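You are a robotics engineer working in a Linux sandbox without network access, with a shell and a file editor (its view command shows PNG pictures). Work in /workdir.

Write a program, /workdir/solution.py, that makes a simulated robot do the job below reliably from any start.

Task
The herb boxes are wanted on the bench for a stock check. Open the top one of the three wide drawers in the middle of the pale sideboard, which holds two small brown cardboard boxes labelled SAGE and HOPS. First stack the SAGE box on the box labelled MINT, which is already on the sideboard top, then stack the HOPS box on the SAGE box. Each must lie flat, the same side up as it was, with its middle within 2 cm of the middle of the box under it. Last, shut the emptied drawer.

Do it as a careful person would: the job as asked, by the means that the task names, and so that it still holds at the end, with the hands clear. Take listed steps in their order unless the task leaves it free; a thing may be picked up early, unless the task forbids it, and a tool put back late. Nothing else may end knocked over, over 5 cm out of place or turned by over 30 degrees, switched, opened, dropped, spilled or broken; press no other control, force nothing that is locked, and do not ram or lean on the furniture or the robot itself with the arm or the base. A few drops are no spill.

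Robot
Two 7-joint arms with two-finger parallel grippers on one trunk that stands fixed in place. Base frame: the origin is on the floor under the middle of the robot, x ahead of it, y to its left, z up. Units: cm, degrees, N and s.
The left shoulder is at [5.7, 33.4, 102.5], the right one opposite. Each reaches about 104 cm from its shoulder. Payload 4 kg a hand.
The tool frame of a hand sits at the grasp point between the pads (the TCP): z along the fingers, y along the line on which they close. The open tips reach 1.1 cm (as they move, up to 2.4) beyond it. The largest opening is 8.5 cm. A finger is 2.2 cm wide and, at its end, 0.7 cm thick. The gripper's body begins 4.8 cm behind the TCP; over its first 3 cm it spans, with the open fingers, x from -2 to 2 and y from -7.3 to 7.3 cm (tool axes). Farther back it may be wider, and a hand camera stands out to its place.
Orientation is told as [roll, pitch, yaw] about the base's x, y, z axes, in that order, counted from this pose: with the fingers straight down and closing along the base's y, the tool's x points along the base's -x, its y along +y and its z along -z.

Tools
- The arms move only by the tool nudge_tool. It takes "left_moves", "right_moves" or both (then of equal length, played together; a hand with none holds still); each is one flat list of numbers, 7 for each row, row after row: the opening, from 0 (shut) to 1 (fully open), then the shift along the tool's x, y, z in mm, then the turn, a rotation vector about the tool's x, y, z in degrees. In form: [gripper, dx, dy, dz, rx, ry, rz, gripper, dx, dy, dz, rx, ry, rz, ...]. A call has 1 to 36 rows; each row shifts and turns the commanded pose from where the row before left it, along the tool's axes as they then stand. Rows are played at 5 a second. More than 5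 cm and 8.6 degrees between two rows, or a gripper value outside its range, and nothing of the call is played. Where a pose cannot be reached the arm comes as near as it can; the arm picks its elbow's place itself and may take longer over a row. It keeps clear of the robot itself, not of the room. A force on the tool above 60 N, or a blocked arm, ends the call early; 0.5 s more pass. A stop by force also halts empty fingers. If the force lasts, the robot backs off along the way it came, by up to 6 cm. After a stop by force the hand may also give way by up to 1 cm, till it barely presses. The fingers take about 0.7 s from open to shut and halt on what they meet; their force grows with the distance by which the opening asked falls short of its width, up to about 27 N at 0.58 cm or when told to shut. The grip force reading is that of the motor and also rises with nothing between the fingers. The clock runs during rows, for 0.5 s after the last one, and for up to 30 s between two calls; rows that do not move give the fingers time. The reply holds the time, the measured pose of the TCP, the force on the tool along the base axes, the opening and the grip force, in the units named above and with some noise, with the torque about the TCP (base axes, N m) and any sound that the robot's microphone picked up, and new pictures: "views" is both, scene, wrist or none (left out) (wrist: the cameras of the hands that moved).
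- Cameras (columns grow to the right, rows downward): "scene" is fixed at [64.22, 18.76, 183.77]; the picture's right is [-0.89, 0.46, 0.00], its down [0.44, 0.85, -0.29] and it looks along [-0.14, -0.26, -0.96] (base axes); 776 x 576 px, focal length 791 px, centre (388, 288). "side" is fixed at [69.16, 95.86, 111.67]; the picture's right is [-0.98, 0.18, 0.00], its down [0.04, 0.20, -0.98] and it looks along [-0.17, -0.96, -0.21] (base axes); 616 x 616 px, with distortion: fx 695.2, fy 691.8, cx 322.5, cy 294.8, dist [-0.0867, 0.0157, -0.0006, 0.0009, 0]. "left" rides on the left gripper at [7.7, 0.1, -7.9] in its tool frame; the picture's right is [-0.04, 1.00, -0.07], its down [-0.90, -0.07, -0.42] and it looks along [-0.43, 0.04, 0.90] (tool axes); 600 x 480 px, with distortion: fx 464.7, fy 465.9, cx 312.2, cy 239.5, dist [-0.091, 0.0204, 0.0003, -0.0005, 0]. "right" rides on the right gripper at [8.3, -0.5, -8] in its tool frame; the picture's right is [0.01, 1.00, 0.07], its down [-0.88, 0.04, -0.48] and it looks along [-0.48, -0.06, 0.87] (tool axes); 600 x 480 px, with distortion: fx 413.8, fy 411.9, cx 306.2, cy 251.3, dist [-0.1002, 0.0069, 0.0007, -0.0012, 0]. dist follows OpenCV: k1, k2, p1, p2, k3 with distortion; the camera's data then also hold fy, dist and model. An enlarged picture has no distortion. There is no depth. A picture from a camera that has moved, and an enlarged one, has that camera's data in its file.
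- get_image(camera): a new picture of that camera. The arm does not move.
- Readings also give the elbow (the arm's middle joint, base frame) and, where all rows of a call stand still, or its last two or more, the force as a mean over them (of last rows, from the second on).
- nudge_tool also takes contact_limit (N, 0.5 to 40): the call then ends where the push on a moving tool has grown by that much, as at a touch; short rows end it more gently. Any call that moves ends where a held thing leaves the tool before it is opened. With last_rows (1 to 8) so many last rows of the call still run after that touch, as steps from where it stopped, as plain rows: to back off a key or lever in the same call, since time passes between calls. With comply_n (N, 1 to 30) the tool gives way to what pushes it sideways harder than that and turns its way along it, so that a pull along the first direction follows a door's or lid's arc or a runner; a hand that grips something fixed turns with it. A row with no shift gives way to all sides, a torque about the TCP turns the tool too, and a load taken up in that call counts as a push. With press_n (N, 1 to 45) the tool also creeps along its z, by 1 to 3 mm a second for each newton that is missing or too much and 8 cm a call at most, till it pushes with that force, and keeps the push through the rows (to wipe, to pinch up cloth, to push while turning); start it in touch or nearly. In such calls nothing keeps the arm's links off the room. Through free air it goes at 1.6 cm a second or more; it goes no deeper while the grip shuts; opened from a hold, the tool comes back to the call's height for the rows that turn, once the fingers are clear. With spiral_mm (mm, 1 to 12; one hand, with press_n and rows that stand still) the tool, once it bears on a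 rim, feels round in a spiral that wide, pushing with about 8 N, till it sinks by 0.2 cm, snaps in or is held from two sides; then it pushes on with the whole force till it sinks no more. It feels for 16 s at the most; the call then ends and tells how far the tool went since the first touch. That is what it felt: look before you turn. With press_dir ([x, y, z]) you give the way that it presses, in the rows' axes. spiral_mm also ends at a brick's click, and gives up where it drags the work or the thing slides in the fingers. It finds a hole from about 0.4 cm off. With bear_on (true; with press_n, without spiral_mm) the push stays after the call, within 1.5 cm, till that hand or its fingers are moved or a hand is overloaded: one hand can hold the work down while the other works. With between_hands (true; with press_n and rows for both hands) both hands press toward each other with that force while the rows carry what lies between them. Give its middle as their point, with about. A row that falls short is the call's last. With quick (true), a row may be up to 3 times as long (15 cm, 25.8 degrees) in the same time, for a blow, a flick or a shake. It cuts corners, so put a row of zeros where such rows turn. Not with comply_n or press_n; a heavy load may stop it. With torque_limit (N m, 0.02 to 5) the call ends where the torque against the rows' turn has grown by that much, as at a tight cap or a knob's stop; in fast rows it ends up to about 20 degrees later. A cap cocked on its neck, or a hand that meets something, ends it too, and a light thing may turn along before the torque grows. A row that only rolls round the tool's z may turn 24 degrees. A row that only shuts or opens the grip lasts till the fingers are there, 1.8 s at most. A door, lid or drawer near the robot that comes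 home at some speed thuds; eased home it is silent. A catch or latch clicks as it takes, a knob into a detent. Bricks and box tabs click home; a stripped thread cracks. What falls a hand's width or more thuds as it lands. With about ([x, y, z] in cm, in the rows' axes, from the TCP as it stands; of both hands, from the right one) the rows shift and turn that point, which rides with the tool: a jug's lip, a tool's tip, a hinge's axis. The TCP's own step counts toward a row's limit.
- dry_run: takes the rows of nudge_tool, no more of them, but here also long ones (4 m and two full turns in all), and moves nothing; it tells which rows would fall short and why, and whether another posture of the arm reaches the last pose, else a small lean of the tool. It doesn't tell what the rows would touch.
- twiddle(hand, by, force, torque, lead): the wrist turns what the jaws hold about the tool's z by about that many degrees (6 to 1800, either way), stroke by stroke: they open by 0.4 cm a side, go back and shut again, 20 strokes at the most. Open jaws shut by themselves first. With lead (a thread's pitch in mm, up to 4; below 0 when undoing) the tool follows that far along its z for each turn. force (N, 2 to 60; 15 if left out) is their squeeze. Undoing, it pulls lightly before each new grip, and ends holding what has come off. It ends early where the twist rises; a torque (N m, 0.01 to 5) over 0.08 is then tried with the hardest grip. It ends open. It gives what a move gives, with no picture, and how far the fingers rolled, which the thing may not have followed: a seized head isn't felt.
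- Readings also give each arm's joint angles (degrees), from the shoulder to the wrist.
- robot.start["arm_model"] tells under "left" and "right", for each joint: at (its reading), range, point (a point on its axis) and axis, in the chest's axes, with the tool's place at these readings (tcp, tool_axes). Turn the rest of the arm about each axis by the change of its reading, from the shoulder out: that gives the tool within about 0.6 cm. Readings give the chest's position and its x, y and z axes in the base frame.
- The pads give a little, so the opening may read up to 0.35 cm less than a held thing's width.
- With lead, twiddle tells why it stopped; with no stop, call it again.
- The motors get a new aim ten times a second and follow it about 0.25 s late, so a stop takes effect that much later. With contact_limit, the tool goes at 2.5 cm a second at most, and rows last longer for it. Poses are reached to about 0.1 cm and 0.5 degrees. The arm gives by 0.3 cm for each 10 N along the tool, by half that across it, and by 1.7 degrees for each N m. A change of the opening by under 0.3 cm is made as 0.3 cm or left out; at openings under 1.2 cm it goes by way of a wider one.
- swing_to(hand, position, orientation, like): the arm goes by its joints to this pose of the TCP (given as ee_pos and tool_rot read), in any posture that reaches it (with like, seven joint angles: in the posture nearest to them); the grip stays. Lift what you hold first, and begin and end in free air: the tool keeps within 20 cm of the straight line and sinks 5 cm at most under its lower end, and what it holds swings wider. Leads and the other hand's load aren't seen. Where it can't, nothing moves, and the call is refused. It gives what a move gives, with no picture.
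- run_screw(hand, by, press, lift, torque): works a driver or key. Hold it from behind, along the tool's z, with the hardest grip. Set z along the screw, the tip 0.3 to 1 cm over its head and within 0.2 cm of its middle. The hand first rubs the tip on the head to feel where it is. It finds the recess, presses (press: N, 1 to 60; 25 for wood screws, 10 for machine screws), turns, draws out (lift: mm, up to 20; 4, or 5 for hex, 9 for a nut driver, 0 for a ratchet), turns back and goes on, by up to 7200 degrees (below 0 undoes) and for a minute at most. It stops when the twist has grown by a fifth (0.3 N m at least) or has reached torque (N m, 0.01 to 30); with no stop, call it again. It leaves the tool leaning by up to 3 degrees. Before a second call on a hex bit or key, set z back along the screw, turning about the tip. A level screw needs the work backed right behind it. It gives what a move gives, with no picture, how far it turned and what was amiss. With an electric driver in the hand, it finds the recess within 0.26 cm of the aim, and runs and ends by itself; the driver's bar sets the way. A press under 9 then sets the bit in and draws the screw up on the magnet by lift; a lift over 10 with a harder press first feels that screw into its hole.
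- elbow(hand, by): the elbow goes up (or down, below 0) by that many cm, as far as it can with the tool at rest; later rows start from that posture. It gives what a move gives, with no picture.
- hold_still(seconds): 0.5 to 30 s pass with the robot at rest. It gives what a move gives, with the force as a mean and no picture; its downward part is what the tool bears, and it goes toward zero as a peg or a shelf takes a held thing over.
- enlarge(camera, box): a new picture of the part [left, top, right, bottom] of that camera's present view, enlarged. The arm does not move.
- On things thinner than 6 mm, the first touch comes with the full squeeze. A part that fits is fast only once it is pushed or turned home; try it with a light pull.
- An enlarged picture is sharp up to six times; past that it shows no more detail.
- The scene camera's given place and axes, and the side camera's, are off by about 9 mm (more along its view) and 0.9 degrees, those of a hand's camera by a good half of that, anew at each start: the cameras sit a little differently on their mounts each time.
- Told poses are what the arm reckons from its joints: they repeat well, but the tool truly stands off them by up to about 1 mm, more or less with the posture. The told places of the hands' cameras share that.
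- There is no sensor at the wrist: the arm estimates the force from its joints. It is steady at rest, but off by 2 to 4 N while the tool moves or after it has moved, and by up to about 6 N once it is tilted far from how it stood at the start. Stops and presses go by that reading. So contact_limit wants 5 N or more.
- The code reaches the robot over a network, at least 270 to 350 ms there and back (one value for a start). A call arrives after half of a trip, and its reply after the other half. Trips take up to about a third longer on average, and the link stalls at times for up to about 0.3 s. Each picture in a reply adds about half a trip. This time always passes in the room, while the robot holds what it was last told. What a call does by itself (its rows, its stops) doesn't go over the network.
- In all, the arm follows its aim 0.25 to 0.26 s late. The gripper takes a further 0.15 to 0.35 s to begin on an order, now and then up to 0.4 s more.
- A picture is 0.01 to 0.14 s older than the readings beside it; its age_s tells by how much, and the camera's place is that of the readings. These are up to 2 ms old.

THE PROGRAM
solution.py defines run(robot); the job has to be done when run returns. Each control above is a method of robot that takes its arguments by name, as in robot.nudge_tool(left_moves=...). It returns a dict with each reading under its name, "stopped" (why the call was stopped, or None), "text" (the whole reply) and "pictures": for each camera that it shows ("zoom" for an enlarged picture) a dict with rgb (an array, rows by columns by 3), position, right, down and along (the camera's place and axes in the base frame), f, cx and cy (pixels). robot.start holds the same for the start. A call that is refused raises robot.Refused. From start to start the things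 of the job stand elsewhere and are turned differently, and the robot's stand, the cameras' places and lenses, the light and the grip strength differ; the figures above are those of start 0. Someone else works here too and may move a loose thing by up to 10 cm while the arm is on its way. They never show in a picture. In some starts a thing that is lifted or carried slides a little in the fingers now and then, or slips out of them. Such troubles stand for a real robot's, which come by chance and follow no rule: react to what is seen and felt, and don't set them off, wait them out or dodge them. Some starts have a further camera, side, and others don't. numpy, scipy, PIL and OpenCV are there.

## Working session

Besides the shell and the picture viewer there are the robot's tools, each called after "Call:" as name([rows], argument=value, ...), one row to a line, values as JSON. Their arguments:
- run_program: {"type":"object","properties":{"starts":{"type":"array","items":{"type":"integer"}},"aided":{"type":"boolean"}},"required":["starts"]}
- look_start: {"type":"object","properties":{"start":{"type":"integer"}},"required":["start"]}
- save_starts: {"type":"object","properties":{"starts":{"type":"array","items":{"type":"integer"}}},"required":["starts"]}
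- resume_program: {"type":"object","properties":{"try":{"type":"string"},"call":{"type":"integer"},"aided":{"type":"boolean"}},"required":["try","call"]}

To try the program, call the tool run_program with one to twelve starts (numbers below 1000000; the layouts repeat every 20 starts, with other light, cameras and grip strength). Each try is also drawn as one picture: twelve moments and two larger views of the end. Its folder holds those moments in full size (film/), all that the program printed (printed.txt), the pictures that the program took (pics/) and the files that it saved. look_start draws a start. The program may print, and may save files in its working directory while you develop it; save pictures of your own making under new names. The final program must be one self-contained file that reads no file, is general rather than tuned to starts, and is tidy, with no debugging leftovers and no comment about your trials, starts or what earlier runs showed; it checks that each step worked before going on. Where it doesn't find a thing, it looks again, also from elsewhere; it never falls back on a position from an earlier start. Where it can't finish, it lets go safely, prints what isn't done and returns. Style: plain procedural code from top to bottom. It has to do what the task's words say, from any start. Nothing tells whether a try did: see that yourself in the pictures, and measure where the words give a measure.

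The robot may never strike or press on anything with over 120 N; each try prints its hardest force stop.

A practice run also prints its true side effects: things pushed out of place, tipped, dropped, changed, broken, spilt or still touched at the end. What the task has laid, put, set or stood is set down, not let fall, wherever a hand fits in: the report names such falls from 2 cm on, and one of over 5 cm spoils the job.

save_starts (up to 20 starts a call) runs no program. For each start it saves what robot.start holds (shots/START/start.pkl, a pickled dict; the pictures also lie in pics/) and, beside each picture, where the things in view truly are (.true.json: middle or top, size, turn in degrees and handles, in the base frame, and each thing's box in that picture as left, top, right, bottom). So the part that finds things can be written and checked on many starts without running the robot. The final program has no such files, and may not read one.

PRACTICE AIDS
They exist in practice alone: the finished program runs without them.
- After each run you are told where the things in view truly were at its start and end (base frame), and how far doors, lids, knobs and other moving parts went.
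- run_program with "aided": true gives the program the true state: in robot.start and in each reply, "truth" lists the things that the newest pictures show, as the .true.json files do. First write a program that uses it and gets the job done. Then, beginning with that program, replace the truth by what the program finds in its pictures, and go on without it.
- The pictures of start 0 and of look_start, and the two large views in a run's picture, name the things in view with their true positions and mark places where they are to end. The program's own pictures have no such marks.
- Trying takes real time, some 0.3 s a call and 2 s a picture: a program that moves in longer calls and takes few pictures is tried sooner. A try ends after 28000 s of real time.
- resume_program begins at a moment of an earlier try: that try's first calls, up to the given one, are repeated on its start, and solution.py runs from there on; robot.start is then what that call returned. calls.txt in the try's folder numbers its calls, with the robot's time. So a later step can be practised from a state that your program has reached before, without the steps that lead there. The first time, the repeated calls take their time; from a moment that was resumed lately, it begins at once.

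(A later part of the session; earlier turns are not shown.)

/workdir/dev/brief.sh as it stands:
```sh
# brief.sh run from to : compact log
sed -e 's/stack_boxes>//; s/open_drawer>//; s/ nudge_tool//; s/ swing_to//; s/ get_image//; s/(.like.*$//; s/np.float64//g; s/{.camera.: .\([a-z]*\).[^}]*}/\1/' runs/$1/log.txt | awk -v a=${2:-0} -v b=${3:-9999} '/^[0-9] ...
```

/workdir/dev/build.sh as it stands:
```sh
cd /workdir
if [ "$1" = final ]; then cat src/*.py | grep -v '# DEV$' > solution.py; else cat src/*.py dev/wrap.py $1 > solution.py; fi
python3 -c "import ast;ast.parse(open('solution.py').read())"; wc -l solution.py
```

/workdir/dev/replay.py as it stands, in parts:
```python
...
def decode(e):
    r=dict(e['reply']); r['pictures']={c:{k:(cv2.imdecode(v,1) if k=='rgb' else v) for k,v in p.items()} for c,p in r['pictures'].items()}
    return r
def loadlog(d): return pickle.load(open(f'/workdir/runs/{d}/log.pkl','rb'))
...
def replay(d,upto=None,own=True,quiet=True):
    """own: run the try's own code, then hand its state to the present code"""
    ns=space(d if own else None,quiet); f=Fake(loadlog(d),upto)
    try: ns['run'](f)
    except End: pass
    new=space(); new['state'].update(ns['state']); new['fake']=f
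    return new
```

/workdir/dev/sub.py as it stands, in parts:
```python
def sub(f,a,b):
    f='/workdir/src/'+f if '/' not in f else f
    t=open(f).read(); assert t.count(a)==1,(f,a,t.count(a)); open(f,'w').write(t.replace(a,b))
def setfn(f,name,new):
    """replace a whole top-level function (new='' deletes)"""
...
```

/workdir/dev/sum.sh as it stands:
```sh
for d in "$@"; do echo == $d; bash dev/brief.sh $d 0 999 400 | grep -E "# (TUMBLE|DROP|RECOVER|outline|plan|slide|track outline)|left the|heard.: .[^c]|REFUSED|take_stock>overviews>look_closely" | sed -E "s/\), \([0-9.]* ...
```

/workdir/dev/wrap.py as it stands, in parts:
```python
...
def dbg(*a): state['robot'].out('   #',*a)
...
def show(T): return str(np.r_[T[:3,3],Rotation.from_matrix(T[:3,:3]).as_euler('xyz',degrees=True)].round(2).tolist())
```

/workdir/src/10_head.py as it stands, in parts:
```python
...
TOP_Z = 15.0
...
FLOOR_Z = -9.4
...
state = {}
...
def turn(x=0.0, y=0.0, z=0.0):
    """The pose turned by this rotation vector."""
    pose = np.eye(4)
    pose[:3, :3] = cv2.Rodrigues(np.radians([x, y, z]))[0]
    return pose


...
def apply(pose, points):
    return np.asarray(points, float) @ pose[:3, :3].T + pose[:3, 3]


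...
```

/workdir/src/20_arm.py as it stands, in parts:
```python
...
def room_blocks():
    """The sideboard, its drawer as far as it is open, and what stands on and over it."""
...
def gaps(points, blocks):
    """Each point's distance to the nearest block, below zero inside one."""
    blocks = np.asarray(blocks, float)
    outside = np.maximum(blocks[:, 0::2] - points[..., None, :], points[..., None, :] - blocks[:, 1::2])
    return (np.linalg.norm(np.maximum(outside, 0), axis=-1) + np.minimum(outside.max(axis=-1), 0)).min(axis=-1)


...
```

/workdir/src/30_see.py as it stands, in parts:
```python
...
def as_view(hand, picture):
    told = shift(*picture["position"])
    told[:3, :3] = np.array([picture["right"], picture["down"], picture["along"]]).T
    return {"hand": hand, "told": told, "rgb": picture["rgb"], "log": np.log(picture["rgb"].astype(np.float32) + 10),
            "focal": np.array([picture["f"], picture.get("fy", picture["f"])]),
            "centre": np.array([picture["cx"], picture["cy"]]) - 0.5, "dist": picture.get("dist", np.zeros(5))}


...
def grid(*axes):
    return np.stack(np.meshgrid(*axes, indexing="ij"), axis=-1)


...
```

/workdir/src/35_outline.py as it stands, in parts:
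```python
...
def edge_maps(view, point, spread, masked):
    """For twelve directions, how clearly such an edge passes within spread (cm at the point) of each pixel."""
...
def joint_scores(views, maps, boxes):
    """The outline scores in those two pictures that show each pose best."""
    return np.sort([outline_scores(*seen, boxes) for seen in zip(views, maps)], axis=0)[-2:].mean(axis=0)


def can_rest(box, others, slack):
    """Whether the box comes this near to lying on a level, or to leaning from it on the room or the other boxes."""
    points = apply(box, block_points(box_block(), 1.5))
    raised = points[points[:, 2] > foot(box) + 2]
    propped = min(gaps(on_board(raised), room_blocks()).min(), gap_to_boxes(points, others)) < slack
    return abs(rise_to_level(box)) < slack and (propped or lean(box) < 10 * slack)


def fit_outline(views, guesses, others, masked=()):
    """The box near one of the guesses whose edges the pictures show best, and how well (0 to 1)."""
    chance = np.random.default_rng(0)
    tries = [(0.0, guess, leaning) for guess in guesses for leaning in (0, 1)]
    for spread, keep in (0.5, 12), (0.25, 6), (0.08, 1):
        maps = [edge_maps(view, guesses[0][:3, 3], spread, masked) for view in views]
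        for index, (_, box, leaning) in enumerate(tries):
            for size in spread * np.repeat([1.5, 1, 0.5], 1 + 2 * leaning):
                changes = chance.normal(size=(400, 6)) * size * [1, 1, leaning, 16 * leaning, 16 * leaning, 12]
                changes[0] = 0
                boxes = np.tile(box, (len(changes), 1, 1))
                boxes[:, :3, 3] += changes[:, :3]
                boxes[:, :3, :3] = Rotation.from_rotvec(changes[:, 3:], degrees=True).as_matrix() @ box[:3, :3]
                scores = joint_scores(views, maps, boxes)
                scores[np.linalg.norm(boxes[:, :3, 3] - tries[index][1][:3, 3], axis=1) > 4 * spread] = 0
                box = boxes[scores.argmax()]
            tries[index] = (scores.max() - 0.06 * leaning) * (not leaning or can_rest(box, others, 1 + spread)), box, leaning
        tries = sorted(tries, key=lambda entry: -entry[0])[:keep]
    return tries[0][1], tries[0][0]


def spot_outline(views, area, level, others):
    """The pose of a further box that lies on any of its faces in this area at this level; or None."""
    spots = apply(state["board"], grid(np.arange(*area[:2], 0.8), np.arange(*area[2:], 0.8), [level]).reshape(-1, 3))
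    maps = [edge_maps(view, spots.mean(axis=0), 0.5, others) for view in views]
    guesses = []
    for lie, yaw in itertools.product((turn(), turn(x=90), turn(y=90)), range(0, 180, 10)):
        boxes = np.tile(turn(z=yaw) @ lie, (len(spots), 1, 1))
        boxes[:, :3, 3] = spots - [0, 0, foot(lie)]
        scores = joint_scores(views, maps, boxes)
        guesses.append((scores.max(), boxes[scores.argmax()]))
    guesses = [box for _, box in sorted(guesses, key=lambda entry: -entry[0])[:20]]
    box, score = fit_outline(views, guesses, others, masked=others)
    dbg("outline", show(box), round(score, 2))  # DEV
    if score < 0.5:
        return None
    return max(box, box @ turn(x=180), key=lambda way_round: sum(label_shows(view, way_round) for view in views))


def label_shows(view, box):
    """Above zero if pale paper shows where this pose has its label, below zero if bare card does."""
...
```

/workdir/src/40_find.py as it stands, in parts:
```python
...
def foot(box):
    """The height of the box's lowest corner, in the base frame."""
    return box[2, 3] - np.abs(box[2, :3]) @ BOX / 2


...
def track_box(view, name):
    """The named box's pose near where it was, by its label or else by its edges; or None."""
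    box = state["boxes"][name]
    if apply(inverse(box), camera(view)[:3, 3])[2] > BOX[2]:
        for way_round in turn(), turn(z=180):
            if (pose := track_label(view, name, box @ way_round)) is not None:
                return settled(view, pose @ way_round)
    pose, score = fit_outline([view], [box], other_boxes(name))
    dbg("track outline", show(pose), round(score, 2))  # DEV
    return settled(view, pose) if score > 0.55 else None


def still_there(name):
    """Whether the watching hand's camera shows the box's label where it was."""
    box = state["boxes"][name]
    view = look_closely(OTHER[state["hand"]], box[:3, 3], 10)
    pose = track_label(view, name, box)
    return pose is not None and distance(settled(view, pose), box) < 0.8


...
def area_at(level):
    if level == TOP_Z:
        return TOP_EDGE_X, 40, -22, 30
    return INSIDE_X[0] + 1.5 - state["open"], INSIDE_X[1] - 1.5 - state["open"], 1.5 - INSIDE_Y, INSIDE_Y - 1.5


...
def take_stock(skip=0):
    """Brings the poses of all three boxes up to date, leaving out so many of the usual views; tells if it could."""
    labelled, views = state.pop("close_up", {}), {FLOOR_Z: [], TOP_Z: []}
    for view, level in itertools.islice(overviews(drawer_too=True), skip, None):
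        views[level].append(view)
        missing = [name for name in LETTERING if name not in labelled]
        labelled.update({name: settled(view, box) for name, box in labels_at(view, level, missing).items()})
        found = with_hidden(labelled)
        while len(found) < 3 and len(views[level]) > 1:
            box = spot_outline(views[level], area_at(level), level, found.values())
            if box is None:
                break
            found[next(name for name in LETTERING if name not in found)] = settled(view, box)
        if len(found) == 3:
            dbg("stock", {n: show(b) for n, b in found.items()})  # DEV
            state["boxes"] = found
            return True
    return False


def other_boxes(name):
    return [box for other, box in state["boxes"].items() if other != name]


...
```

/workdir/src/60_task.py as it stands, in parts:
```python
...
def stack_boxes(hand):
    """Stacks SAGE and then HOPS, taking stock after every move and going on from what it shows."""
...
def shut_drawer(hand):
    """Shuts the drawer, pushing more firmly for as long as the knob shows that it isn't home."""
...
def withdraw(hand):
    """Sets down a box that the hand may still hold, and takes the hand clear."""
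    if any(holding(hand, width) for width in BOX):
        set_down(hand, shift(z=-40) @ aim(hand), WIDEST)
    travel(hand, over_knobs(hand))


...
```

```bash
cd /workdir && cat src/60_task.py; bash dev/sum.sh 016_start57; cat runs/016_start57/printed.txt | tail -20; ls runs/016_start57 runs/016_start57/pics | tail -50
```

```text
# ---------------------------------------------------------------- handling a box

def holding(hand, width):
    """Whether a thing of about this width keeps the fingers from closing as far as they are told."""
    opening = reading(hand, "grip_width")
    return abs(opening - width) < 0.9 and opening > state["width"][hand] + 0.13


def feel_way(hand, goal, step, limit=7):
    """Creeps toward the goal till something firm is in the way; tells whether it got there."""
    for _ in range(3):
        before = tool(hand)
        if glide(hand, goal, step=step, contact_limit=limit):
            return True
        if distance(before, tool(hand)) < 0.5 or distance(tool(hand), goal) < 1.2:
            break
    return False


def grip_gently(hand, width):
    """Closes on a box step by step till it resists, as card is crushed by a hard grip; tells whether it is held."""
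    opening = grip(hand, width + 0.3)
    for _ in range(4):
        opening = grip(hand, opening - 0.36)
        if reading(hand, "grasp_force") > 1:
            break
    if reading(hand, "grasp_force") < 8:
        grip(hand, opening + 0.35)  # the gripper makes no small steps
        grip(hand, opening - 0.33)
    return holding(hand, width)


def take_hold(hand, name, plan):
    """From just over the box, checks that it lies as planned and grips it; tells whether the hand has it."""
    box, seen = state["boxes"][name], track_box(look(hand), name)
    if seen is not None and (distance(seen, box) > 0.9 or np.linalg.norm(turn_between(seen, box)) > 8):
        state["close_up"] = {name: seen}
    elif seen is not None:
        pose = seen @ inverse(plan["held"])
        glide(hand, pose @ shift(z=-4.5), step=1)
        feel_way(hand, pose, 0.4)
        if distance(tool(hand), pose) < 0.7 and grip_gently(hand, plan["width"]):
            return True
        grip(hand, plan["opening"])
        glide(hand, pose @ shift(z=-6), step=1)
    state["tried"].append(plan["pose"])
    return False


def carry_over(hand, plan, under):
    """Brings the held box over its place. If it is lost, or the box under it has gone, the hand goes back."""
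    for sure in under is None, True:
        arrived = glide(hand, *plan["carry"], step=2.5) and holding(hand, plan["width"])
        if arrived and (sure or still_there(under)):
            return True
        back = plan["carry"][0]
        glide(hand, standing_at(aim(hand), [*aim(hand)[:2, 3], back[2, 3]]), back, step=2.5)
        if not arrived or not holding(hand, plan["width"]) or not still_there(under):
            break
    return False


def set_down(hand, place, opening):
    """Lowers the held box till it bears, lets go and draws the fingers back."""
    feel_way(hand, shift(z=-1) @ place, 0.2)
    grip(hand, opening)
    glide(hand, aim(hand) @ shift(z=-7), step=1.2)


def move_box(hand, name, plan, under=None):
    """Takes the box to the plan's goal, or puts it back if that can't be done."""
    top, near, pose = plan["way"]
    if not travel(hand, top):
        state["tried"].append(pose)
        return
    grip(hand, plan["opening"])
    if glide(hand, near, step=2) and take_hold(hand, name, plan):
        taken = aim(hand)
        lifted = glide(hand, near, step=1) and glide(hand, top, step=2.5) and holding(hand, plan["width"])
        if lifted and carry_over(hand, plan, under):
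            glide(hand, shift(z=2.5) @ plan["place"], step=1)
            set_down(hand, plan["place"], plan["width"] + 1.8)
            state["boxes"][name] = plan["goal"]
            return
        if holding(hand, plan["width"]):
            glide(hand, near, taken @ shift(z=-3), step=2)
            set_down(hand, taken, plan["opening"])
    glide(hand, top)


def slide_box(hand, way):
    """Lays the fingertips lightly on a box that they can't get round, and slides it to where they can."""
    top, near, touch, end = way
    grip(hand, 0)
    if travel(hand, top) and glide(hand, near, shift(z=1.5) @ touch, step=2):
        feel_way(hand, shift(z=-1) @ touch, 0.15, 6)
        if distance(tool(hand), touch) < 0.7:
            press = shift(z=tool(hand)[2, 3] - touch[2, 3] - 0.12)
            glide(hand, press @ touch, press @ end, step=0.6)
            glide(hand, aim(hand) @ shift(z=-4), step=1.5)
            return
        glide(hand, near, top, step=2)
    state["tried"].append(touch)


def next_move():
    """The box to move next and the box that it goes on (None if it goes aside); two Nones once the stack stands."""
    boxes = state["boxes"]
    if boxes["MINT"][2, 2] < 0.99 or in_drawer(boxes["MINT"]):
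        name, under = "MINT", None
    elif not rests_on("SAGE", "MINT"):
        name, under = "SAGE", "MINT"
    elif not rests_on("HOPS", "SAGE"):
        name, under = "HOPS", "SAGE"
    else:
        return None, None
    for other in sorted(boxes, key=lambda other: -boxes[other][2, 3]):
        if other != name and any(covers(boxes[other], boxes[lower]) for lower in (name, under) if lower):
            return other, None
    return name, under if boxes[name][2, 2] > 0.7 else None


def stack_boxes(hand):
    """Stacks SAGE and then HOPS, taking stock after every move and going on from what it shows."""
    for _ in range(24):
        from_elsewhere = len(state["tried"]) % 4 == 3 and take_stock(skip=2)
        if not from_elsewhere and not take_stock():
            raise Stuck("a box was not found")
        name, under = next_move()
        if name is None:
            return
        if under and (plan := plan_move(hand, name, goals_on(state["boxes"][under]))):
            move_box(hand, name, plan, under)
        elif plan := plan_move(hand, name, goals_aside(hand, name)):
            move_box(hand, name, plan)
            state["tried"].append(plan["goal"])
        elif way := plan_slide(hand, name):
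            slide_box(hand, way)
        else:
            raise Stuck(f"the hand can't get at the {name} box")
    raise Stuck("the boxes did not stay where they were put")


# ---------------------------------------------------------------- the drawer

def find_knob(hand):
    """Measures the drawer's opening by its knob, which the hand's camera has in view; tells whether it could."""
    view = look(hand)
    openings = np.arange(-1, TRAVEL + 1, 0.3)
    places = apply(state["board"], np.outer(-openings, [1, 0, 0]))
    likely = knob_evidence(view, places) - 0.004 * np.abs(openings - state["open"])
    pixel = knob_pixel(view, places[likely.argmax()])
    if pixel is None:
        return False
    fit = least_squares(lambda x: miss(view, apply(state["board"], [-x[0], 0, 0]), pixel), [openings[likely.argmax()]])
    dbg("knob", state["open"], fit.x, fit.fun, likely.max())  # DEV
    if np.linalg.norm(fit.fun) > 1.2:
        return False
    state["open"] = fit.x[0]
    return True


def see_opening(hand):
    """Looks down on the knob, from other places too if need be, and notes how far the drawer is open."""
    for back, height in (2, 20), (7, 22), (10, 30), (-6, 34), (0, 40):
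        x = max(-state["open"] - back, 24 - state["board"][0, 3])
        goal = state["board"] @ tool_pose([x, 0, height], 0, 8, 15 * SIDE[hand])
        if gap_to_boxes(apply(goal, hand_points(WIDEST)), state["boxes"].values()) < 3.5:
            continue
        if travel(hand, goal) and find_knob(hand):
            return
    raise Stuck("the drawer's knob was lost from sight")


def pull_knob(hand, opening):
    """Takes the knob and draws the drawer out to this opening."""
    grasp = knob_grasp()
    grip(hand, WIDEST)
    if not travel(hand, grasp @ shift(z=-12)):
        return
    glide(hand, grasp @ shift(z=-4), step=2)
    feel_way(hand, grasp, 0.5, 10)
    grip(hand, 0)
    if holding(hand, KNOB_WIDTH):
        outward = -state["board"][:3, 0]
        glide(hand, shift(*outward * (opening - state["open"])) @ aim(hand), step=1.2, comply_n=12)
        state["open"] += (tool(hand)[:3, 3] - grasp[:3, 3]) @ outward
    grip(hand, WIDEST)
    glide(hand, aim(hand) @ shift(z=-4), shift(z=8) @ aim(hand) @ shift(z=-4), step=2)


def hook_knob(hand, opening):
    """Draws a drawer that is too stiff for the grip, with one fingertip of the open hand behind the knob's head."""
    neck = state["board"] @ tool_pose([KNOB_NECK[0] - state["open"], 0, KNOB_NECK[1]], 0, 30, 90 * SIDE[hand])
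    behind = neck @ shift(y=SIDE[hand] * WIDEST / 2, z=-1.1)
    outward = -state["board"][:3, 0]
    grip(hand, WIDEST)
    if not travel(hand, behind @ shift(z=-12)):
        return
    glide(hand, behind @ shift(z=-3), step=2)
    feel_way(hand, behind @ shift(z=0.3), 0.2)
    if distance(tool(hand), behind) < 0.8:
        bearing = shift(*outward) @ shift(z=-0.4) @ aim(hand)
        glide(hand, bearing, shift(*outward * (opening - state["open"])) @ bearing, step=0.6)
        state["open"] = opening
    glide(hand, aim(hand) @ shift(z=-8), step=1.5)


def hook_front(hand, opening):
    """Draws the drawer further out with the shut fingertips behind its front's upper edge."""
    grip(hand, 0)
    behind = state["board"] @ tool_pose([FRONT_X[1] + 3 - state["open"], 0, FRONT_TOP_Z])
    if travel(hand, shift(z=8) @ behind) and feel_way(hand, behind, 0.5, 10):
        glide(hand, behind @ shift(x=opening - state["open"] + 1.9), step=0.8)
        state["open"] = FRONT_X[1] + 1.1 - on_board(tool(hand)[:3, 3])[0]
        glide(hand, aim(hand) @ shift(x=-2), step=1)
    glide(hand, shift(z=8) @ aim(hand))
    grip(hand, WIDEST)


def open_drawer(hand):
    """Opens the drawer as far as its runners and the robot's own trunk allow."""
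    room = state["board"][0, 3] - PLATE_X
    wanted = min(TRAVEL - 0.6, room - 3)
    by_knob = min(wanted, room - 19)
    for attempt in range(12):
        if state["open"] > wanted - 1.2 - 0.3 * attempt:
            return
        if state["open"] > min(11, by_knob - 2):
            hook_front(hand, wanted)
        elif attempt % 2:
            hook_knob(hand, min(14, by_knob))
        else:
            pull_knob(hand, by_knob)
        see_opening(hand)
    raise Stuck("the drawer did not come open")


def push_front(hand, limit):
    """Pushes the drawer home with the shut fingertips on its front, to one side if the stack stands near the edge."""
    board, far = state["board"], np.interp(state["open"], [5, 25], [0, 1])
    ends = {y: apply(board @ tool_pose([1, y, 10], 0, 40), hand_points(0)) for y in SIDE[hand] * np.array([0, -12, 12])}
    aside = max(ends, key=lambda y: min(2.5, gap_to_boxes(ends[y], state["boxes"].values())))
    start = board @ tool_pose([-state["open"] - 2, aside, 10 + 1.5 * far], 0, 40 - 32 * far)
    nearly = board @ tool_pose([-2, aside, 10], 0, 40)
    grip(hand, 0)
    if travel(hand, shift(*board[:3, 0] * -8 * (1 - far)) @ shift(z=11) @ start) and glide(hand, start, step=1.5):
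        glide(hand, nearly, step=1.2)
        glide(hand, shift(*board[:3, 0] * 4) @ nearly, step=0.25, contact_limit=limit)
        state["open"] = max(0.0, -on_board(tool(hand)[:3, 3])[0])
        glide(hand, shift(*board[:3, 0] * -7) @ aim(hand), step=1.5)
    grip(hand, WIDEST)


def shut_drawer(hand):
    """Shuts the drawer, pushing more firmly for as long as the knob shows that it isn't home."""
    see_opening(hand)
    for limit in 12, 25, 40:
        push_front(hand, limit)
        see_opening(hand)
        if state["open"] < 0.4:
            return
    raise Stuck("the drawer did not go home")


# ---------------------------------------------------------------- the job

def wake_up(robot):
    state.clear()
    state.update(robot=robot, start=robot.start, boxes={}, tried=[], aim={}, spine={}, shoulder={}, lens={}, bracket={},
                 width=dict.fromkeys(SIDE, WIDEST), mount=dict.fromkeys(SIDE, np.eye(4)))
    take_reply(robot.start)
    for hand in SIDE:
        joints = arm_pose(hand, np.zeros(7))[2]
        state["shoulder"][hand] = np.r_[joints[0, :2], joints[1, 2]]
        state["lens"][hand] = as_view(hand, robot.start["pictures"][hand])
        state["bracket"][hand] = inverse(tool(hand)) @ state["lens"][hand]["told"]


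def get_ready():
    """Measures the place, and gives the work to the arm that has the best reach; the other one watches."""
    find_sideboard()
    dbg("board", show(state["board"]), state["open"])  # DEV
    knob = state["board"][:3, 3]
    hand = state["hand"] = min(SIDE, key=lambda side: abs(np.linalg.norm(knob - state["shoulder"][side]) - 72))
    stand_by(OTHER[hand])
    calibrate(hand)
    dbg("mint", show(state["boxes"]["MINT"]))  # DEV
    measure_sideboard(hand)
    dbg("board", show(state["board"]), state["open"])  # DEV
    return hand


def withdraw(hand):
    """Sets down a box that the hand may still hold, and takes the hand clear."""
    if any(holding(hand, width) for width in BOX):
        set_down(hand, shift(z=-40) @ aim(hand), WIDEST)
    travel(hand, over_knobs(hand))


def run(robot):
    steps = [("opening the drawer", open_drawer), ("stacking SAGE and HOPS on MINT", stack_boxes),
             ("shutting the drawer", shut_drawer)]
    done = 0
    wake_up(robot)
    try:
        hand = get_ready()
        for _ in range(2):
            for _, step in steps:
                step(hand)
                done += 1
            if still_there("HOPS"):
                print("Done: SAGE is on MINT, HOPS is on SAGE and the drawer is shut.")
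                break
            done = 0
        else:
            raise Stuck("the stack was not seen standing once the drawer was shut")
    except (Stuck, robot.Refused) as reason:
        print(f"Not done: {', '.join(name for name, _ in steps[done:])} ({reason}).")
    if "hand" in state:
        withdraw(state["hand"])
== 016_start57
38  ([60.0, -4.5, 63.9], 136.0, 0), ([76.1, -16.7, 88.3], -163.0, 0), ([47.2, -17.3, 63.9], -4.0, 0)]
 # plan SAGE ((2.0 ->, '[76.05, -16.72, 92.26, 0.0, 0.0, 16.45]')
 # DROP [-0.72 -2.27 26. ] under [ 8.62 -3.99 17. ]
53 move_box>carry_over>grip right t 145.6 [67.36, -12.87, 98.06] [0.2, 15.1, -110.0] F [-1.1, -2.5, 0.4] w 6.24 0.0 q [ 18 43 15 5
60  ([45.9, -9.6, 63.9], -165.0, 0), ([76.1, -16.7, 88.3], -163.0, 0), ([46.1, -17.8, 63.9], -2.0, 0)]
 # plan SAGE ((4.21 ->, '[76.05, -16.73, 92.26, 0.0, 0.0, 16.55]')
 # DROP [ 3.34 -2.58 26. ] under [ 8.62 -3.99 17. ]
73 move_box>carry_over>grip right t 197.5 [70.11, -15.57, 97.95] [0.0, -15.3, 48.9] F [-1.4, -1.0, 0.1] w 6.4 0.1 q [ 23 45 29 57 
80  ([45.4, -11.0, 65.8], 42.0, 140), ([76.1, -16.7, 88.3], -163.0, 0), ([46.0, -17.9, 63.9], 0.0, 0)]
 # outline [45.66, -9.77, 65.61, -132.87, 90.0, 0.0] 0.32
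 # outline [104.28, -5.76, 89.9, 26.5, -5.47, 91.98] 0.3
 # outline [98.79, -22.28, 88.26, 0.0, 0.0, 81.59] 0.31
 # outline [45.48, -10.89, 63.86, 0.0, 0.0, 42.32] 0.47
 # outline [105.77, -5.5, 89.3, 26.53, -3.6, 90.95] 0.3
 # outline [105.77, -5.5, 89.3, 26.53, -3.6, 90.95] 0.3
Not done: stacking SAGE and HOPS on MINT, shutting the drawer (a box was not found).
000_side.json
000_side.png
003_zoom.json
003_zoom.png
006_zoom.json
006_zoom.png
009_zoom.json
009_zoom.png
012_zoom.json
012_zoom.png
015_zoom.json
015_zoom.png
018_zoom.json
018_zoom.png
020_right.json
020_right.png
023_right.json
023_right.png
036_right.json
036_right.png
048_right.json
048_right.png
051_right.json
051_right.png
052_zoom.json
052_zoom.png
058_right.json
058_right.png
079_right.json
079_right.png
080_zoom.json
080_zoom.png
085_right.json
085_right.png
104_right.json
104_right.png
105_zoom.json
105_zoom.png
108_right.json
108_right.png
111_right.json
111_right.png
114_right.json
114_right.png
117_right.json
117_right.png
120_right.json
120_right.png
123_right.json
123_right.png
```

```bash
cd /workdir && cat dev/mont.py; bash dev/brief.sh 016_start57 76 999 260 | cut -c1-260; tail -30 runs/016_start57/printed.txt; ls runs/016_start57
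```

```text
import sys
from PIL import Image, ImageDraw
def mont(files,out,cols=3,w=600,h=480):
    rows=(len(files)+cols-1)//cols
    M=Image.new('RGB',(w*cols,h*rows))
    for k,f in enumerate(files):
        im=Image.open(f).convert('RGB') if isinstance(f,str) else Image.fromarray(f)
        im.thumbnail((w,h))
        if isinstance(f,str): ImageDraw.Draw(im).text((3,3),'/'.join(f.split('/')[-3:]),fill=(0,255,0))
        M.paste(im,((k%cols)*w,(k//cols)*h))
    M.save(out)
if __name__=='__main__':
    c,w=int(sys.argv[2]),int(sys.argv[3])
    mont(sys.argv[4:],sys.argv[1],c,w,w*4//5)
76 move_box>glide right t 204.9 [48.96, -8.91, 96.02] [0.1, -15.0, -165.2] F [-1.2, 0.6, -0.9] w 5.2 0.0 q [ 27 40 0 67 -3 88 -12] 
77 take_stock>overviews>travel>swing right t 213.5 [49.97, -9.55, 95.24] [-1.2, 5.9, -17.2] F [0.3, -0.5, 1.0] w 5.2 0.1 q [ 26 34 0 78 -3 74 138] 
78 take_stock>overviews>grip right t 215.3 [49.97, -9.54, 95.24] [-1.2, 5.9, -17.2] F [0.3, -0.5, 1.1] w 8.48 0.1 q [ 26 34 0 78 -3 74 138] 
79 take_stock>overviews>look right [33.24, ([45.4, -11.0, 65.8], 42.0, 140), ([76.1, -16.7, 88.3], -163.0, 0), ([46.0, -17.9, 63.9], 0.0, 0)]
80 take_stock>overviews>look_closely enlarge left [33.24, ([45.4, -11.0, 65.8], 42.0, 140), ([76.1, -16.7, 88.3], -163.0, 0), ([46.0, -17.9, 63.9], 0.0, 0)]
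81 take_stock>overviews>face_point>travel>swing right t 230.9 [24.36, -10.74, 98.24] [24.0, -26.2, -34.2] F [-2.2, -1.7, 1.5] w 8.48 0.0 q [ 83 -6 -4 138 46 49 34] 
82 take_stock>overviews>look right [33.24, ([76.1, -16.7, 88.3], -163.0, 0)]
 # outline [45.66, -9.77, 65.61, -132.87, 90.0, 0.0] 0.32
83 take_stock>overviews>face_point>travel>swing right t 249.8 [67.06, -11.05, 112.11] [0.2, -20.0, 8.5] F [-1.7, 0.9, 2.8] w 8.48 0.0 q [ 21 34 -2 50 6 77 166] 
84 take_stock>overviews>look right [33.24, ([76.1, -16.7, 88.3], -163.0, 0)]
 # outline [104.28, -5.76, 89.9, 26.5, -5.47, 91.98] 0.3
85 take_stock>overviews>face_point>travel>swing right t 277.7 [62.87, -14.73, 106.03] [0.0, 55.0, -172.5] F [-2.9, -1.3, 1.0] w 8.48 0.1 q [ 23 14 -3 114 98 15 -108] 
86 take_stock>overviews>look right [33.24, ([76.1, -16.7, 88.3], -163.0, 0)]
 # outline [98.79, -22.28, 88.26, 0.0, 0.0, 81.59] 0.31
87 take_stock>overviews>face_point>travel>swing right t 309.8 [44.34, -9.98, 90.73] [-0.2, -0.2, 14.5] F [0.0, -1.6, 0.2] w 8.48 0.2 q [ 30 27 -2 99 1 54 162] 
88 take_stock>overviews>look right [33.24, ([45.4, -11.0, 65.8], 42.0, 140), ([76.1, -16.7, 88.3], -163.0, 0), ([46.0, -17.9, 63.9], 0.0, 0)]
 # outline [45.48, -10.89, 63.86, 0.0, 0.0, 42.32] 0.47
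89 take_stock>overviews>face_point>travel>swing right t 338.7 [65.13, -0.66, 105.92] [0.0, 55.1, -167.4] F [-2.0, 0.3, 0.7] w 8.48 0.0 q [ 39 24 1 99 78 20 -92] 
90 take_stock>overviews>look right [33.24, ([76.1, -16.7, 88.3], -163.0, 0)]
 # outline [105.77, -5.5, 89.3, 26.53, -3.6, 90.95] 0.3
91 take_stock>overviews>face_point>travel>swing right t 366.4 [60.68, -28.58, 106.03] [-0.2, 55.1, -177.9] F [-1.5, -0.5, -1.0] w 8.48 0.1 q [ 0 8 -8 123 141 7 -143] 
92 take_stock>overviews>look right [33.24, ([45.4, -11.0, 65.8], 42.0, 140), ([76.1, -16.7, 88.3], -163.0, 0), ([46.0, -17.9, 63.9], 0.0, 0)]
 # outline [105.77, -5.5, 89.3, 26.53, -3.6, 90.95] 0.3
93 withdraw>travel>swing right t 409.3 [48.13, -9.26, 111.25] [1.5, -7.8, -17.1] F [-0.2, 1.0, -0.2] w 8.48 0.0 q [ 32 19 -1 72 5 83 130] 
cpu 125.581383128
Not done: stacking SAGE and HOPS on MINT, shutting the drawer (a box was not found).
calls.txt
film
film.png
log.pkl
log.txt
pics
printed.txt
solution.py
```

```bash
cd /workdir && python3 dev/mont.py /tmp/m57.png 3 600 runs/016_start57/pics/104_right.png runs/016_start57/pics/108_right.png runs/016_start57/pics/117_right.png
```

```text
(no output)
```

View /tmp/m57.png

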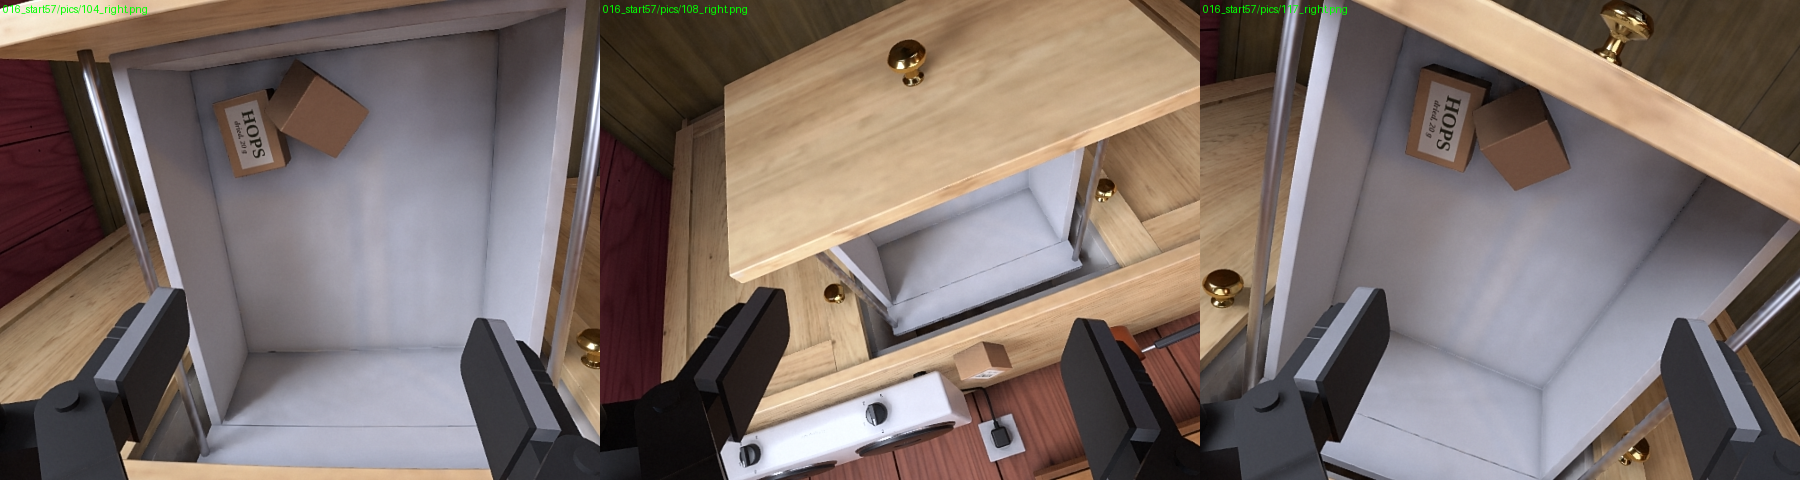

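```bash
cd /workdir && cat dev/replay.py; cat dev/wrap.py; cat dev/drop.py; cat dev/sub.py; cat dev/resume.py
```

```text
"""replay(run_dir, upto=None, src=None) -> namespace of the program after replaying logged replies"""
import pickle, glob, cv2, numpy as np, sys
np.set_printoptions(precision=2,suppress=True,linewidth=200)
class End(BaseException): pass
def decode(e):
    r=dict(e['reply']); r['pictures']={c:{k:(cv2.imdecode(v,1) if k=='rgb' else v) for k,v in p.items()} for c,p in r['pictures'].items()}
    return r
def loadlog(d): return pickle.load(open(f'/workdir/runs/{d}/log.pkl','rb'))
class Fake:
    class Refused(Exception): pass
    def __init__(s,log,upto): s.log={e['n']:e for e in log}; s.start=decode(log[0]); s.n=0; s.upto=upto or log[-1]['n']
    def out(s,*a): print(*a)
    def __getattr__(s,name):
        def call(**kw):
            s.n+=1
            if s.n>s.upto: s.n-=1; print('END at',name,{k:(np.round(v,1) if k in('position','orientation','like') else '') for k,v in kw.items()}); raise End()
            if s.n not in s.log: raise s.Refused('logged')
            e=s.log[s.n]
            if e['name']!=name: print('DIVERGED',s.n,name,e['name']); raise End()
            return decode(e)
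        return call
def source(d=None):
    if d:
        t=open(f'/workdir/runs/{d}/solution.py').read(); return t.split('# ---- development wrapper')[0]
    return ''.join(open(f).read() for f in sorted(glob.glob('/workdir/src/*.py')))
def space(d=None,quiet=False):
    ns={}; exec(compile(source(d),'sol','exec'),ns)
    R=ns['Rotation']
    ns['show']=lambda T: str(np.r_[T[:3,3],R.from_matrix(T[:3,:3]).as_euler('xyz',degrees=True)].round(2).tolist())
    ns['dbg']=(lambda *a:None) if quiet else (lambda *a: print('   #',*a))
    return ns
def replay(d,upto=None,own=True,quiet=True):
    """own: run the try's own code, then hand its state to the present code"""
    ns=space(d if own else None,quiet); f=Fake(loadlog(d),upto)
    try: ns['run'](f)
    except End: pass
    new=space(); new['state'].update(ns['state']); new['fake']=f
    return new


# ---- development wrapper
import pickle, time, warnings; warnings.filterwarnings("ignore","Gimbal")
np.set_printoptions(precision=2,suppress=True,linewidth=200)
class Spy:
    def __init__(s,r): s.r=r; s.start=r.start; s.Refused=r.Refused; s.log=[]; s.n=0; s.truth=r.start.get('truth'); s.keep('start',{},r.start)
    def keep(s,name,kw,r):
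        if r.get('truth') is not None and r.get('pictures'): s.truth=r['truth']
        import inspect
        who='>'.join(f.function for f in inspect.stack(0)[2:][::-1] if f.function in globals() and f.function not in('run','play'))
        e={k:v for k,v in r.items() if k not in('pictures',)}
        e['pictures']={c:{k:(cv2.imencode('.png',np.ascontiguousarray(v))[1] if k=='rgb' else v) for k,v in p.items()} for c,p in (r.get('pictures') or {}).items()}
        s.log.append(dict(n=s.n,name=name,kw=kw,reply=e,who=who,tag=state.get('tag'),board=state.get('board'),open=state.get('open')))
        h=kw.get('hand') or ('left' if 'left_moves' in kw else 'right' if 'right_moves' in kw else None)
        if h and h+'_ee_pos' in r:
            ex={k:v for k,v in r.items() if not k.startswith(('left_','right_','chest')) and 'allow a turn' not in k and k not in('text','pictures','truth','clock','stopped','arm_model','head pan, tilt')}
            s.out(s.n,who,name,h,{k:v for k,v in kw.items() if k in('contact_limit','comply_n','press_n')} or '','t',r['clock'],r[h+'_ee_pos'],r[h+'_tool_rot'],'F',r[h+'_force'],'w',r[h+'_grip_width'],r[h+'_grasp_force'],'q',np.round(r[h+'_joint angles']).astype(int),('like',np.round(kw['like']).astype(int)) if 'like' in kw else '',('STOP',r['stopped'][:90]) if r['stopped'] else '',ex or '')
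        elif r.get('pictures'):
            s.out(s.n,who,name,kw,[(o['centre'],o.get('yaw'),o.get('tilt')) if 'herb' in o['name'] else o['now'] for o in r.get('truth') or [] if 'herb' in o['name'] or 'top side' in o['name']])
    def out(s,*a):
        with open('log.txt','a') as f: print(*a,file=f)
    def __getattr__(s,name):
        def call(**kw):
            s.n+=1
            try: r=getattr(s.r,name)(**kw)
            except s.Refused as e:
                s.out(s.n,name,'REFUSED',e); raise
            s.keep(name,kw,r); return r
        return call
def dbg(*a): state['robot'].out('   #',*a)
_run=run
def run(robot):
    spy=Spy(robot); t=time.process_time()
    try: _run(spy)
    finally:
        pickle.dump(spy.log,open('log.pkl','wb')); spy.out('cpu',time.process_time()-t)
def show(T): return str(np.r_[T[:3,3],Rotation.from_matrix(T[:3,:3]).as_euler('xyz',degrees=True)].round(2).tolist())
_carry=carry_over
def carry_over(hand,plan,under):
    r=state.setdefault('rng',np.random.default_rng(int(abs(state['start']['left_ee_pos'][0]*100+state['start']['pictures']['left']['f']*10))))
    n=state.setdefault('drops',{}).get(under,0)
    if under and n<2:
        state['drops'][under]=n+1
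        S=steps_along([aim(hand),*plan['carry']],0.5)
        near=[i for i,p in enumerate(S) if on_board((p@plan['held'])[:3,3])[0]>-3 and np.linalg.norm((p-S[-1])[:2,3])>1.5] or [len(S)//2]
        k=near[r.integers(len(near))]
        glide(hand,*S[:k:5],S[k],step=2.5)
        dbg('DROP',on_board((S[k]@plan['held'])[:3,3]),'under',on_board(state['boxes'][under][:3,3]))
        w=state['width'][hand]; grip(hand,min(8.5,w+1.2)); grip(hand,w)
        back = plan["carry"][0]
        glide(hand, standing_at(aim(hand), [*aim(hand)[:2, 3], back[2, 3]]), back, step=2.5)
        return False
    return _carry(hand,plan,under)
def sub(f,a,b):
    f='/workdir/src/'+f if '/' not in f else f
    t=open(f).read(); assert t.count(a)==1,(f,a,t.count(a)); open(f,'w').write(t.replace(a,b))
def setfn(f,name,new):
    """replace a whole top-level function (new='' deletes)"""
    import re
    f='/workdir/src/'+f; t=open(f).read()
    m=re.search(r'^def '+name+r'\(.*?(?=^\S|\Z)',t[:],re.S|re.M)
    i=t.index('def '+name+'('); j=re.search(r'\n\n\n(?=\S)|\n*\Z',t[i:]); k=i+j.start()
    t=t[:i]+new.strip('\n')+t[k:] if new else t[:i]+t[i+j.end():]
    open(f,'w').write(t)
"""resume.py run call test.py : solution.py = src + wrapper + state of that moment + test() from the file"""
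import sys,pickle,base64,subprocess; sys.path.insert(0,'/workdir/dev')
from replay import *
ns=replay(sys.argv[1],int(sys.argv[2])); st=dict(ns['state']); r=st.pop('robot')
st.setdefault('start',r.start); st['start']={k:v for k,v in st['start'].items() if k not in('pictures','truth')}
st['lens']={h:{k:(np.zeros(v[k].shape[:2]+(0,)) if k=='rgb' else v[k]) for k in v if k not in('log','spots','card')} for h,v in st['lens'].items()}
st['aim']={}
open('/tmp/resume_tail.py','w').write(open(sys.argv[3]).read()+f'''
def _run(robot):
    import base64
    state.update(pickle.loads(base64.b64decode({base64.b64encode(pickle.dumps(st))!r})),robot=robot)
    take_reply(robot.hold_still(seconds=0.5))
    try: test(state['hand'])
    except Stuck as e: print('Stuck',e)
''')
subprocess.run('bash dev/build.sh /tmp/resume_tail.py',shell=True)
```

```bash
cd /workdir && cp -r src dev/src_v3 && python3 - <<'E'
import sys; sys.path.insert(0,'dev')
from sub import *
setfn('35_outline.py','fit_outline','''
def fit_outline(views, guesses, others, masked=()):
    """The box near one of the guesses whose edges the pictures show best, and how well (0 to 1).

    Each guess is a pose and whether its height and tilt are in doubt too.
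    """
    chance = np.random.default_rng(0)
    tries = [(0.0, *guess) for guess in guesses]
    for spread, keep in (0.5, 14), (0.25, 6), (0.08, 1):
        maps = [edge_maps(view, guesses[0][0][:3, 3], spread, masked) for view in views]
        for index, (_, box, leaning) in enumerate(tries):
            for size in spread * np.repeat([1.5, 1, 0.5], 1 + 2 * leaning):
                changes = chance.normal(size=(400, 6)) * size * [1, 1, leaning, 16 * leaning, 16 * leaning, 12]
                changes[0] = 0
                boxes = np.tile(box, (len(changes), 1, 1))
                boxes[:, :3, 3] += changes[:, :3]
                boxes[:, :3, :3] = Rotation.from_rotvec(changes[:, 3:], degrees=True).as_matrix() @ box[:3, :3]
                scores = joint_scores(views, maps, boxes)
                scores[np.linalg.norm(boxes[:, :3, 3] - tries[index][1][:3, 3], axis=1) > 4 * spread] = 0
                box = boxes[scores.argmax()]
            possible = not leaning or can_rest(box, others, 1 + spread)
            tries[index] = (scores.max() - 0.06 * leaning) * possible, box, leaning
        tries = sorted(tries, key=lambda entry: -entry[0])[:keep]
    return tries[0][1], tries[0][0]


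def likely_poses(views, maps, spots, lies, count):
    """Those poses of a box that lies in one of these ways on one of these spots which match the edges best."""
    guesses = []
    for lie, yaw in itertools.product(lies, range(0, 180, 10)):
        boxes = np.tile(turn(z=yaw) @ lie, (len(spots), 1, 1))
        boxes[:, :3, 3] = spots - [0, 0, foot(lie)]
        scores = joint_scores(views, maps, boxes)
        guesses.append((scores.max(), boxes[scores.argmax()]))
    return [box for _, box in sorted(guesses, key=lambda entry: -entry[0])[:count]]
''')
setfn('35_outline.py','spot_outline','''
def spot_outline(views, area, level, others):
    """The pose of a further box that lies on any of its faces, or leans, in this area at this level; or None."""
    spots = apply(state["board"], grid(np.arange(*area[:2], 0.8), np.arange(*area[2:], 0.8), [level]).reshape(-1, 3))
    maps = [edge_maps(view, spots.mean(axis=0), 0.5, others) for view in views]
    slants = [turn(*axis * angle) for axis in np.eye(3)[:2] for angle in (-65, -45, -25, 25, 45, 65)]
    flat = likely_poses(views, maps, spots, [turn(), turn(x=90), turn(y=90)], 20)
    leaning = flat + likely_poses(views, maps, spots, slants, 12)
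    box, score = fit_outline(views, [(box, False) for box in flat] + [(box, True) for box in leaning], others, others)
    dbg("outline", show(box), round(score, 2))  # DEV
    if score < 0.5:
        return None
    return max(box, box @ turn(x=180), key=lambda way_round: sum(label_shows(view, way_round) for view in views))
''')
sub('40_find.py','fit_outline([view], [box], other_boxes(name))','fit_outline([view], [(box, False), (box, True)], other_boxes(name))')
E
cat > /tmp/t57.py <<'E'
import sys,time; sys.path.insert(0,'/workdir/dev')
from replay import *
ns=replay('016_start57',76); globals().update(ns)
log={e['n']:e for e in loadlog('016_start57')}
V={n:as_view('right',decode(log[n])['pictures']['right']) for n in (79,82,88,84,86,90,92)}
oth=[state['boxes']['HOPS'],state['boxes']['MINT']]
for ns_,lev in ((79,82),FLOOR_Z),((79,82,88),FLOOR_Z),((84,86),TOP_Z),((84,86,90,92),TOP_Z):
    t=time.time(); b=spot_outline([V[n] for n in ns_],area_at(lev),lev,oth); print(time.time()-t, None if b is None else (show(b),b[2,2]))
E
python3 /tmp/t57.py
```

```text
DIVERGED 57 nudge_tool swing_to
   # outline [45.38, -11.11, 64.94, -5.56, 38.94, 39.27] 0.33
13.111153602600098 None
   # outline [45.39, -11.04, 65.41, 0.35, 40.04, 42.32] 0.58
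19.836247444152832 ('[45.39, -11.04, 65.41, -179.65, 40.04, 42.32]', np.float64(-0.7656046725680646))
   # outline [95.82, -21.36, 90.18, -48.0, -0.79, 83.11] 0.33
17.79833197593689 None
   # outline [75.07, -27.5, 90.71, 64.43, -7.76, 85.77] 0.47
34.53158259391785 None
```

```bash
cd /workdir && python3 - <<'E'
import sys; sys.path.insert(0,'dev')
from sub import *
sub('35_outline.py','''    spots = apply(state["board"], grid(np.arange(*area[:2], 0.8), np.arange(*area[2:], 0.8), [level]).reshape(-1, 3))
''','''    spots = grid(np.arange(*area[:2], 0.8), np.arange(*area[2:], 0.8), [level]).reshape(-1, 3)
    spots = apply(state["board"], spots[gaps(spots + [0, 0, 2], room_blocks()) > 0.5])
''')
E
python3 /tmp/t57.py; cat > /tmp/test_stack.py <<'E'
def test(hand):
    stack_boxes(hand); shut_drawer(hand); print(still_there("HOPS")); withdraw(hand)
E
grep -n "" runs/016_start57/calls.txt | sed -n 76,84p | cut -c1-150
```

```text
DIVERGED 57 nudge_tool swing_to
   # outline [45.38, -11.11, 64.94, -5.56, 38.94, 39.27] 0.33
13.161895751953125 None
   # outline [45.39, -11.04, 65.41, 0.35, 40.04, 42.32] 0.58
19.887428760528564 ('[45.39, -11.04, 65.41, -179.65, 40.04, 42.32]', np.float64(-0.7656046725680646))
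   # outline [95.66, -21.38, 90.3, -47.61, 2.08, 80.66] 0.32
15.170493602752686 None
   # outline [107.21, -5.07, 88.54, 26.5, -5.45, 92.1] 0.32
28.65429925918579 None
76:76 204.9 s nudge_tool
77:77 213.5 s swing_to
78:78 215.3 s nudge_tool
79:79 215.6 s get_image
80:80 220.6 s enlarge
81:81 230.9 s swing_to
82:82 231.3 s get_image
83:83 249.8 s swing_to
84:84 250.2 s get_image
```

```bash
cd /workdir && python3 dev/resume.py 016_start57 50 /tmp/test_stack.py
```

```text
1613 solution.py
END at nudge_tool {'right_moves': ''}
```

Call:
resume_program(try="016_start57", call=76, aided=true)

```text
start 57: the program ran to its end; ended at 594 s after 54 calls; force stops 0; side effects: herb sage tipped; herb sage was dropped, not set down; picture: runs/017_start57/film.png
truly, at the start (base frame, cm): top sideboard drawer middle [82.6, -13.5, 68.0], slid to 2.59 (shut 0.0, open 34.8); dried herb box middle [76.1, -16.7, 88.3], turned -163.0 degrees; left hot plate heat dial middle [72.9, -34.9, 90.6], turned to 210.0 degrees (shut 210.0, open 0.0); right hot plate heat dial middle [70.1, -57.8, 90.6], turned to 210.0 degrees (shut 210.0, open 0.0)
truly, at the end (base frame, cm): 
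truly, parts that move: top sideboard drawer slides from 0 (shut) to 348 (open) mm: 25.9 at the start, 25.9 to 332.4 on the way, 332.4 at the end; left hot plate heat dial turns from 210 (shut) to 0 (open) degrees: 210 at the start, 210 to 210 on the way, 210 at the end; right hot plate heat dial turns from 210 (shut) to 0 (open) degrees: 210 at the start, 210 to 210 on the way, 210 at the end; corks drawer slides from 0 (shut) to 125 (open) mm: 0 at the start, 0 to 0 on the way, 0 at the end; vials drawer slides from 0 (shut) to 125 (open) mm: 0 at the start, 0 to 0 on the way, 0 at the end; caps drawer slides from 0 (shut) to 125 (open) mm: 0 at the start, 0 to 0 on the way, 0 at the end; mint drawer slides from 0 (shut) to 125 (open) mm: 0 at the start, 0 to 0 on the way, 0 at the end; droppers drawer slides from 0 (shut) to 125 (open) mm: 0 at the start, 0 to 0 on the way, 0 at the end
Stuck the hand can't get at the SAGE box
```

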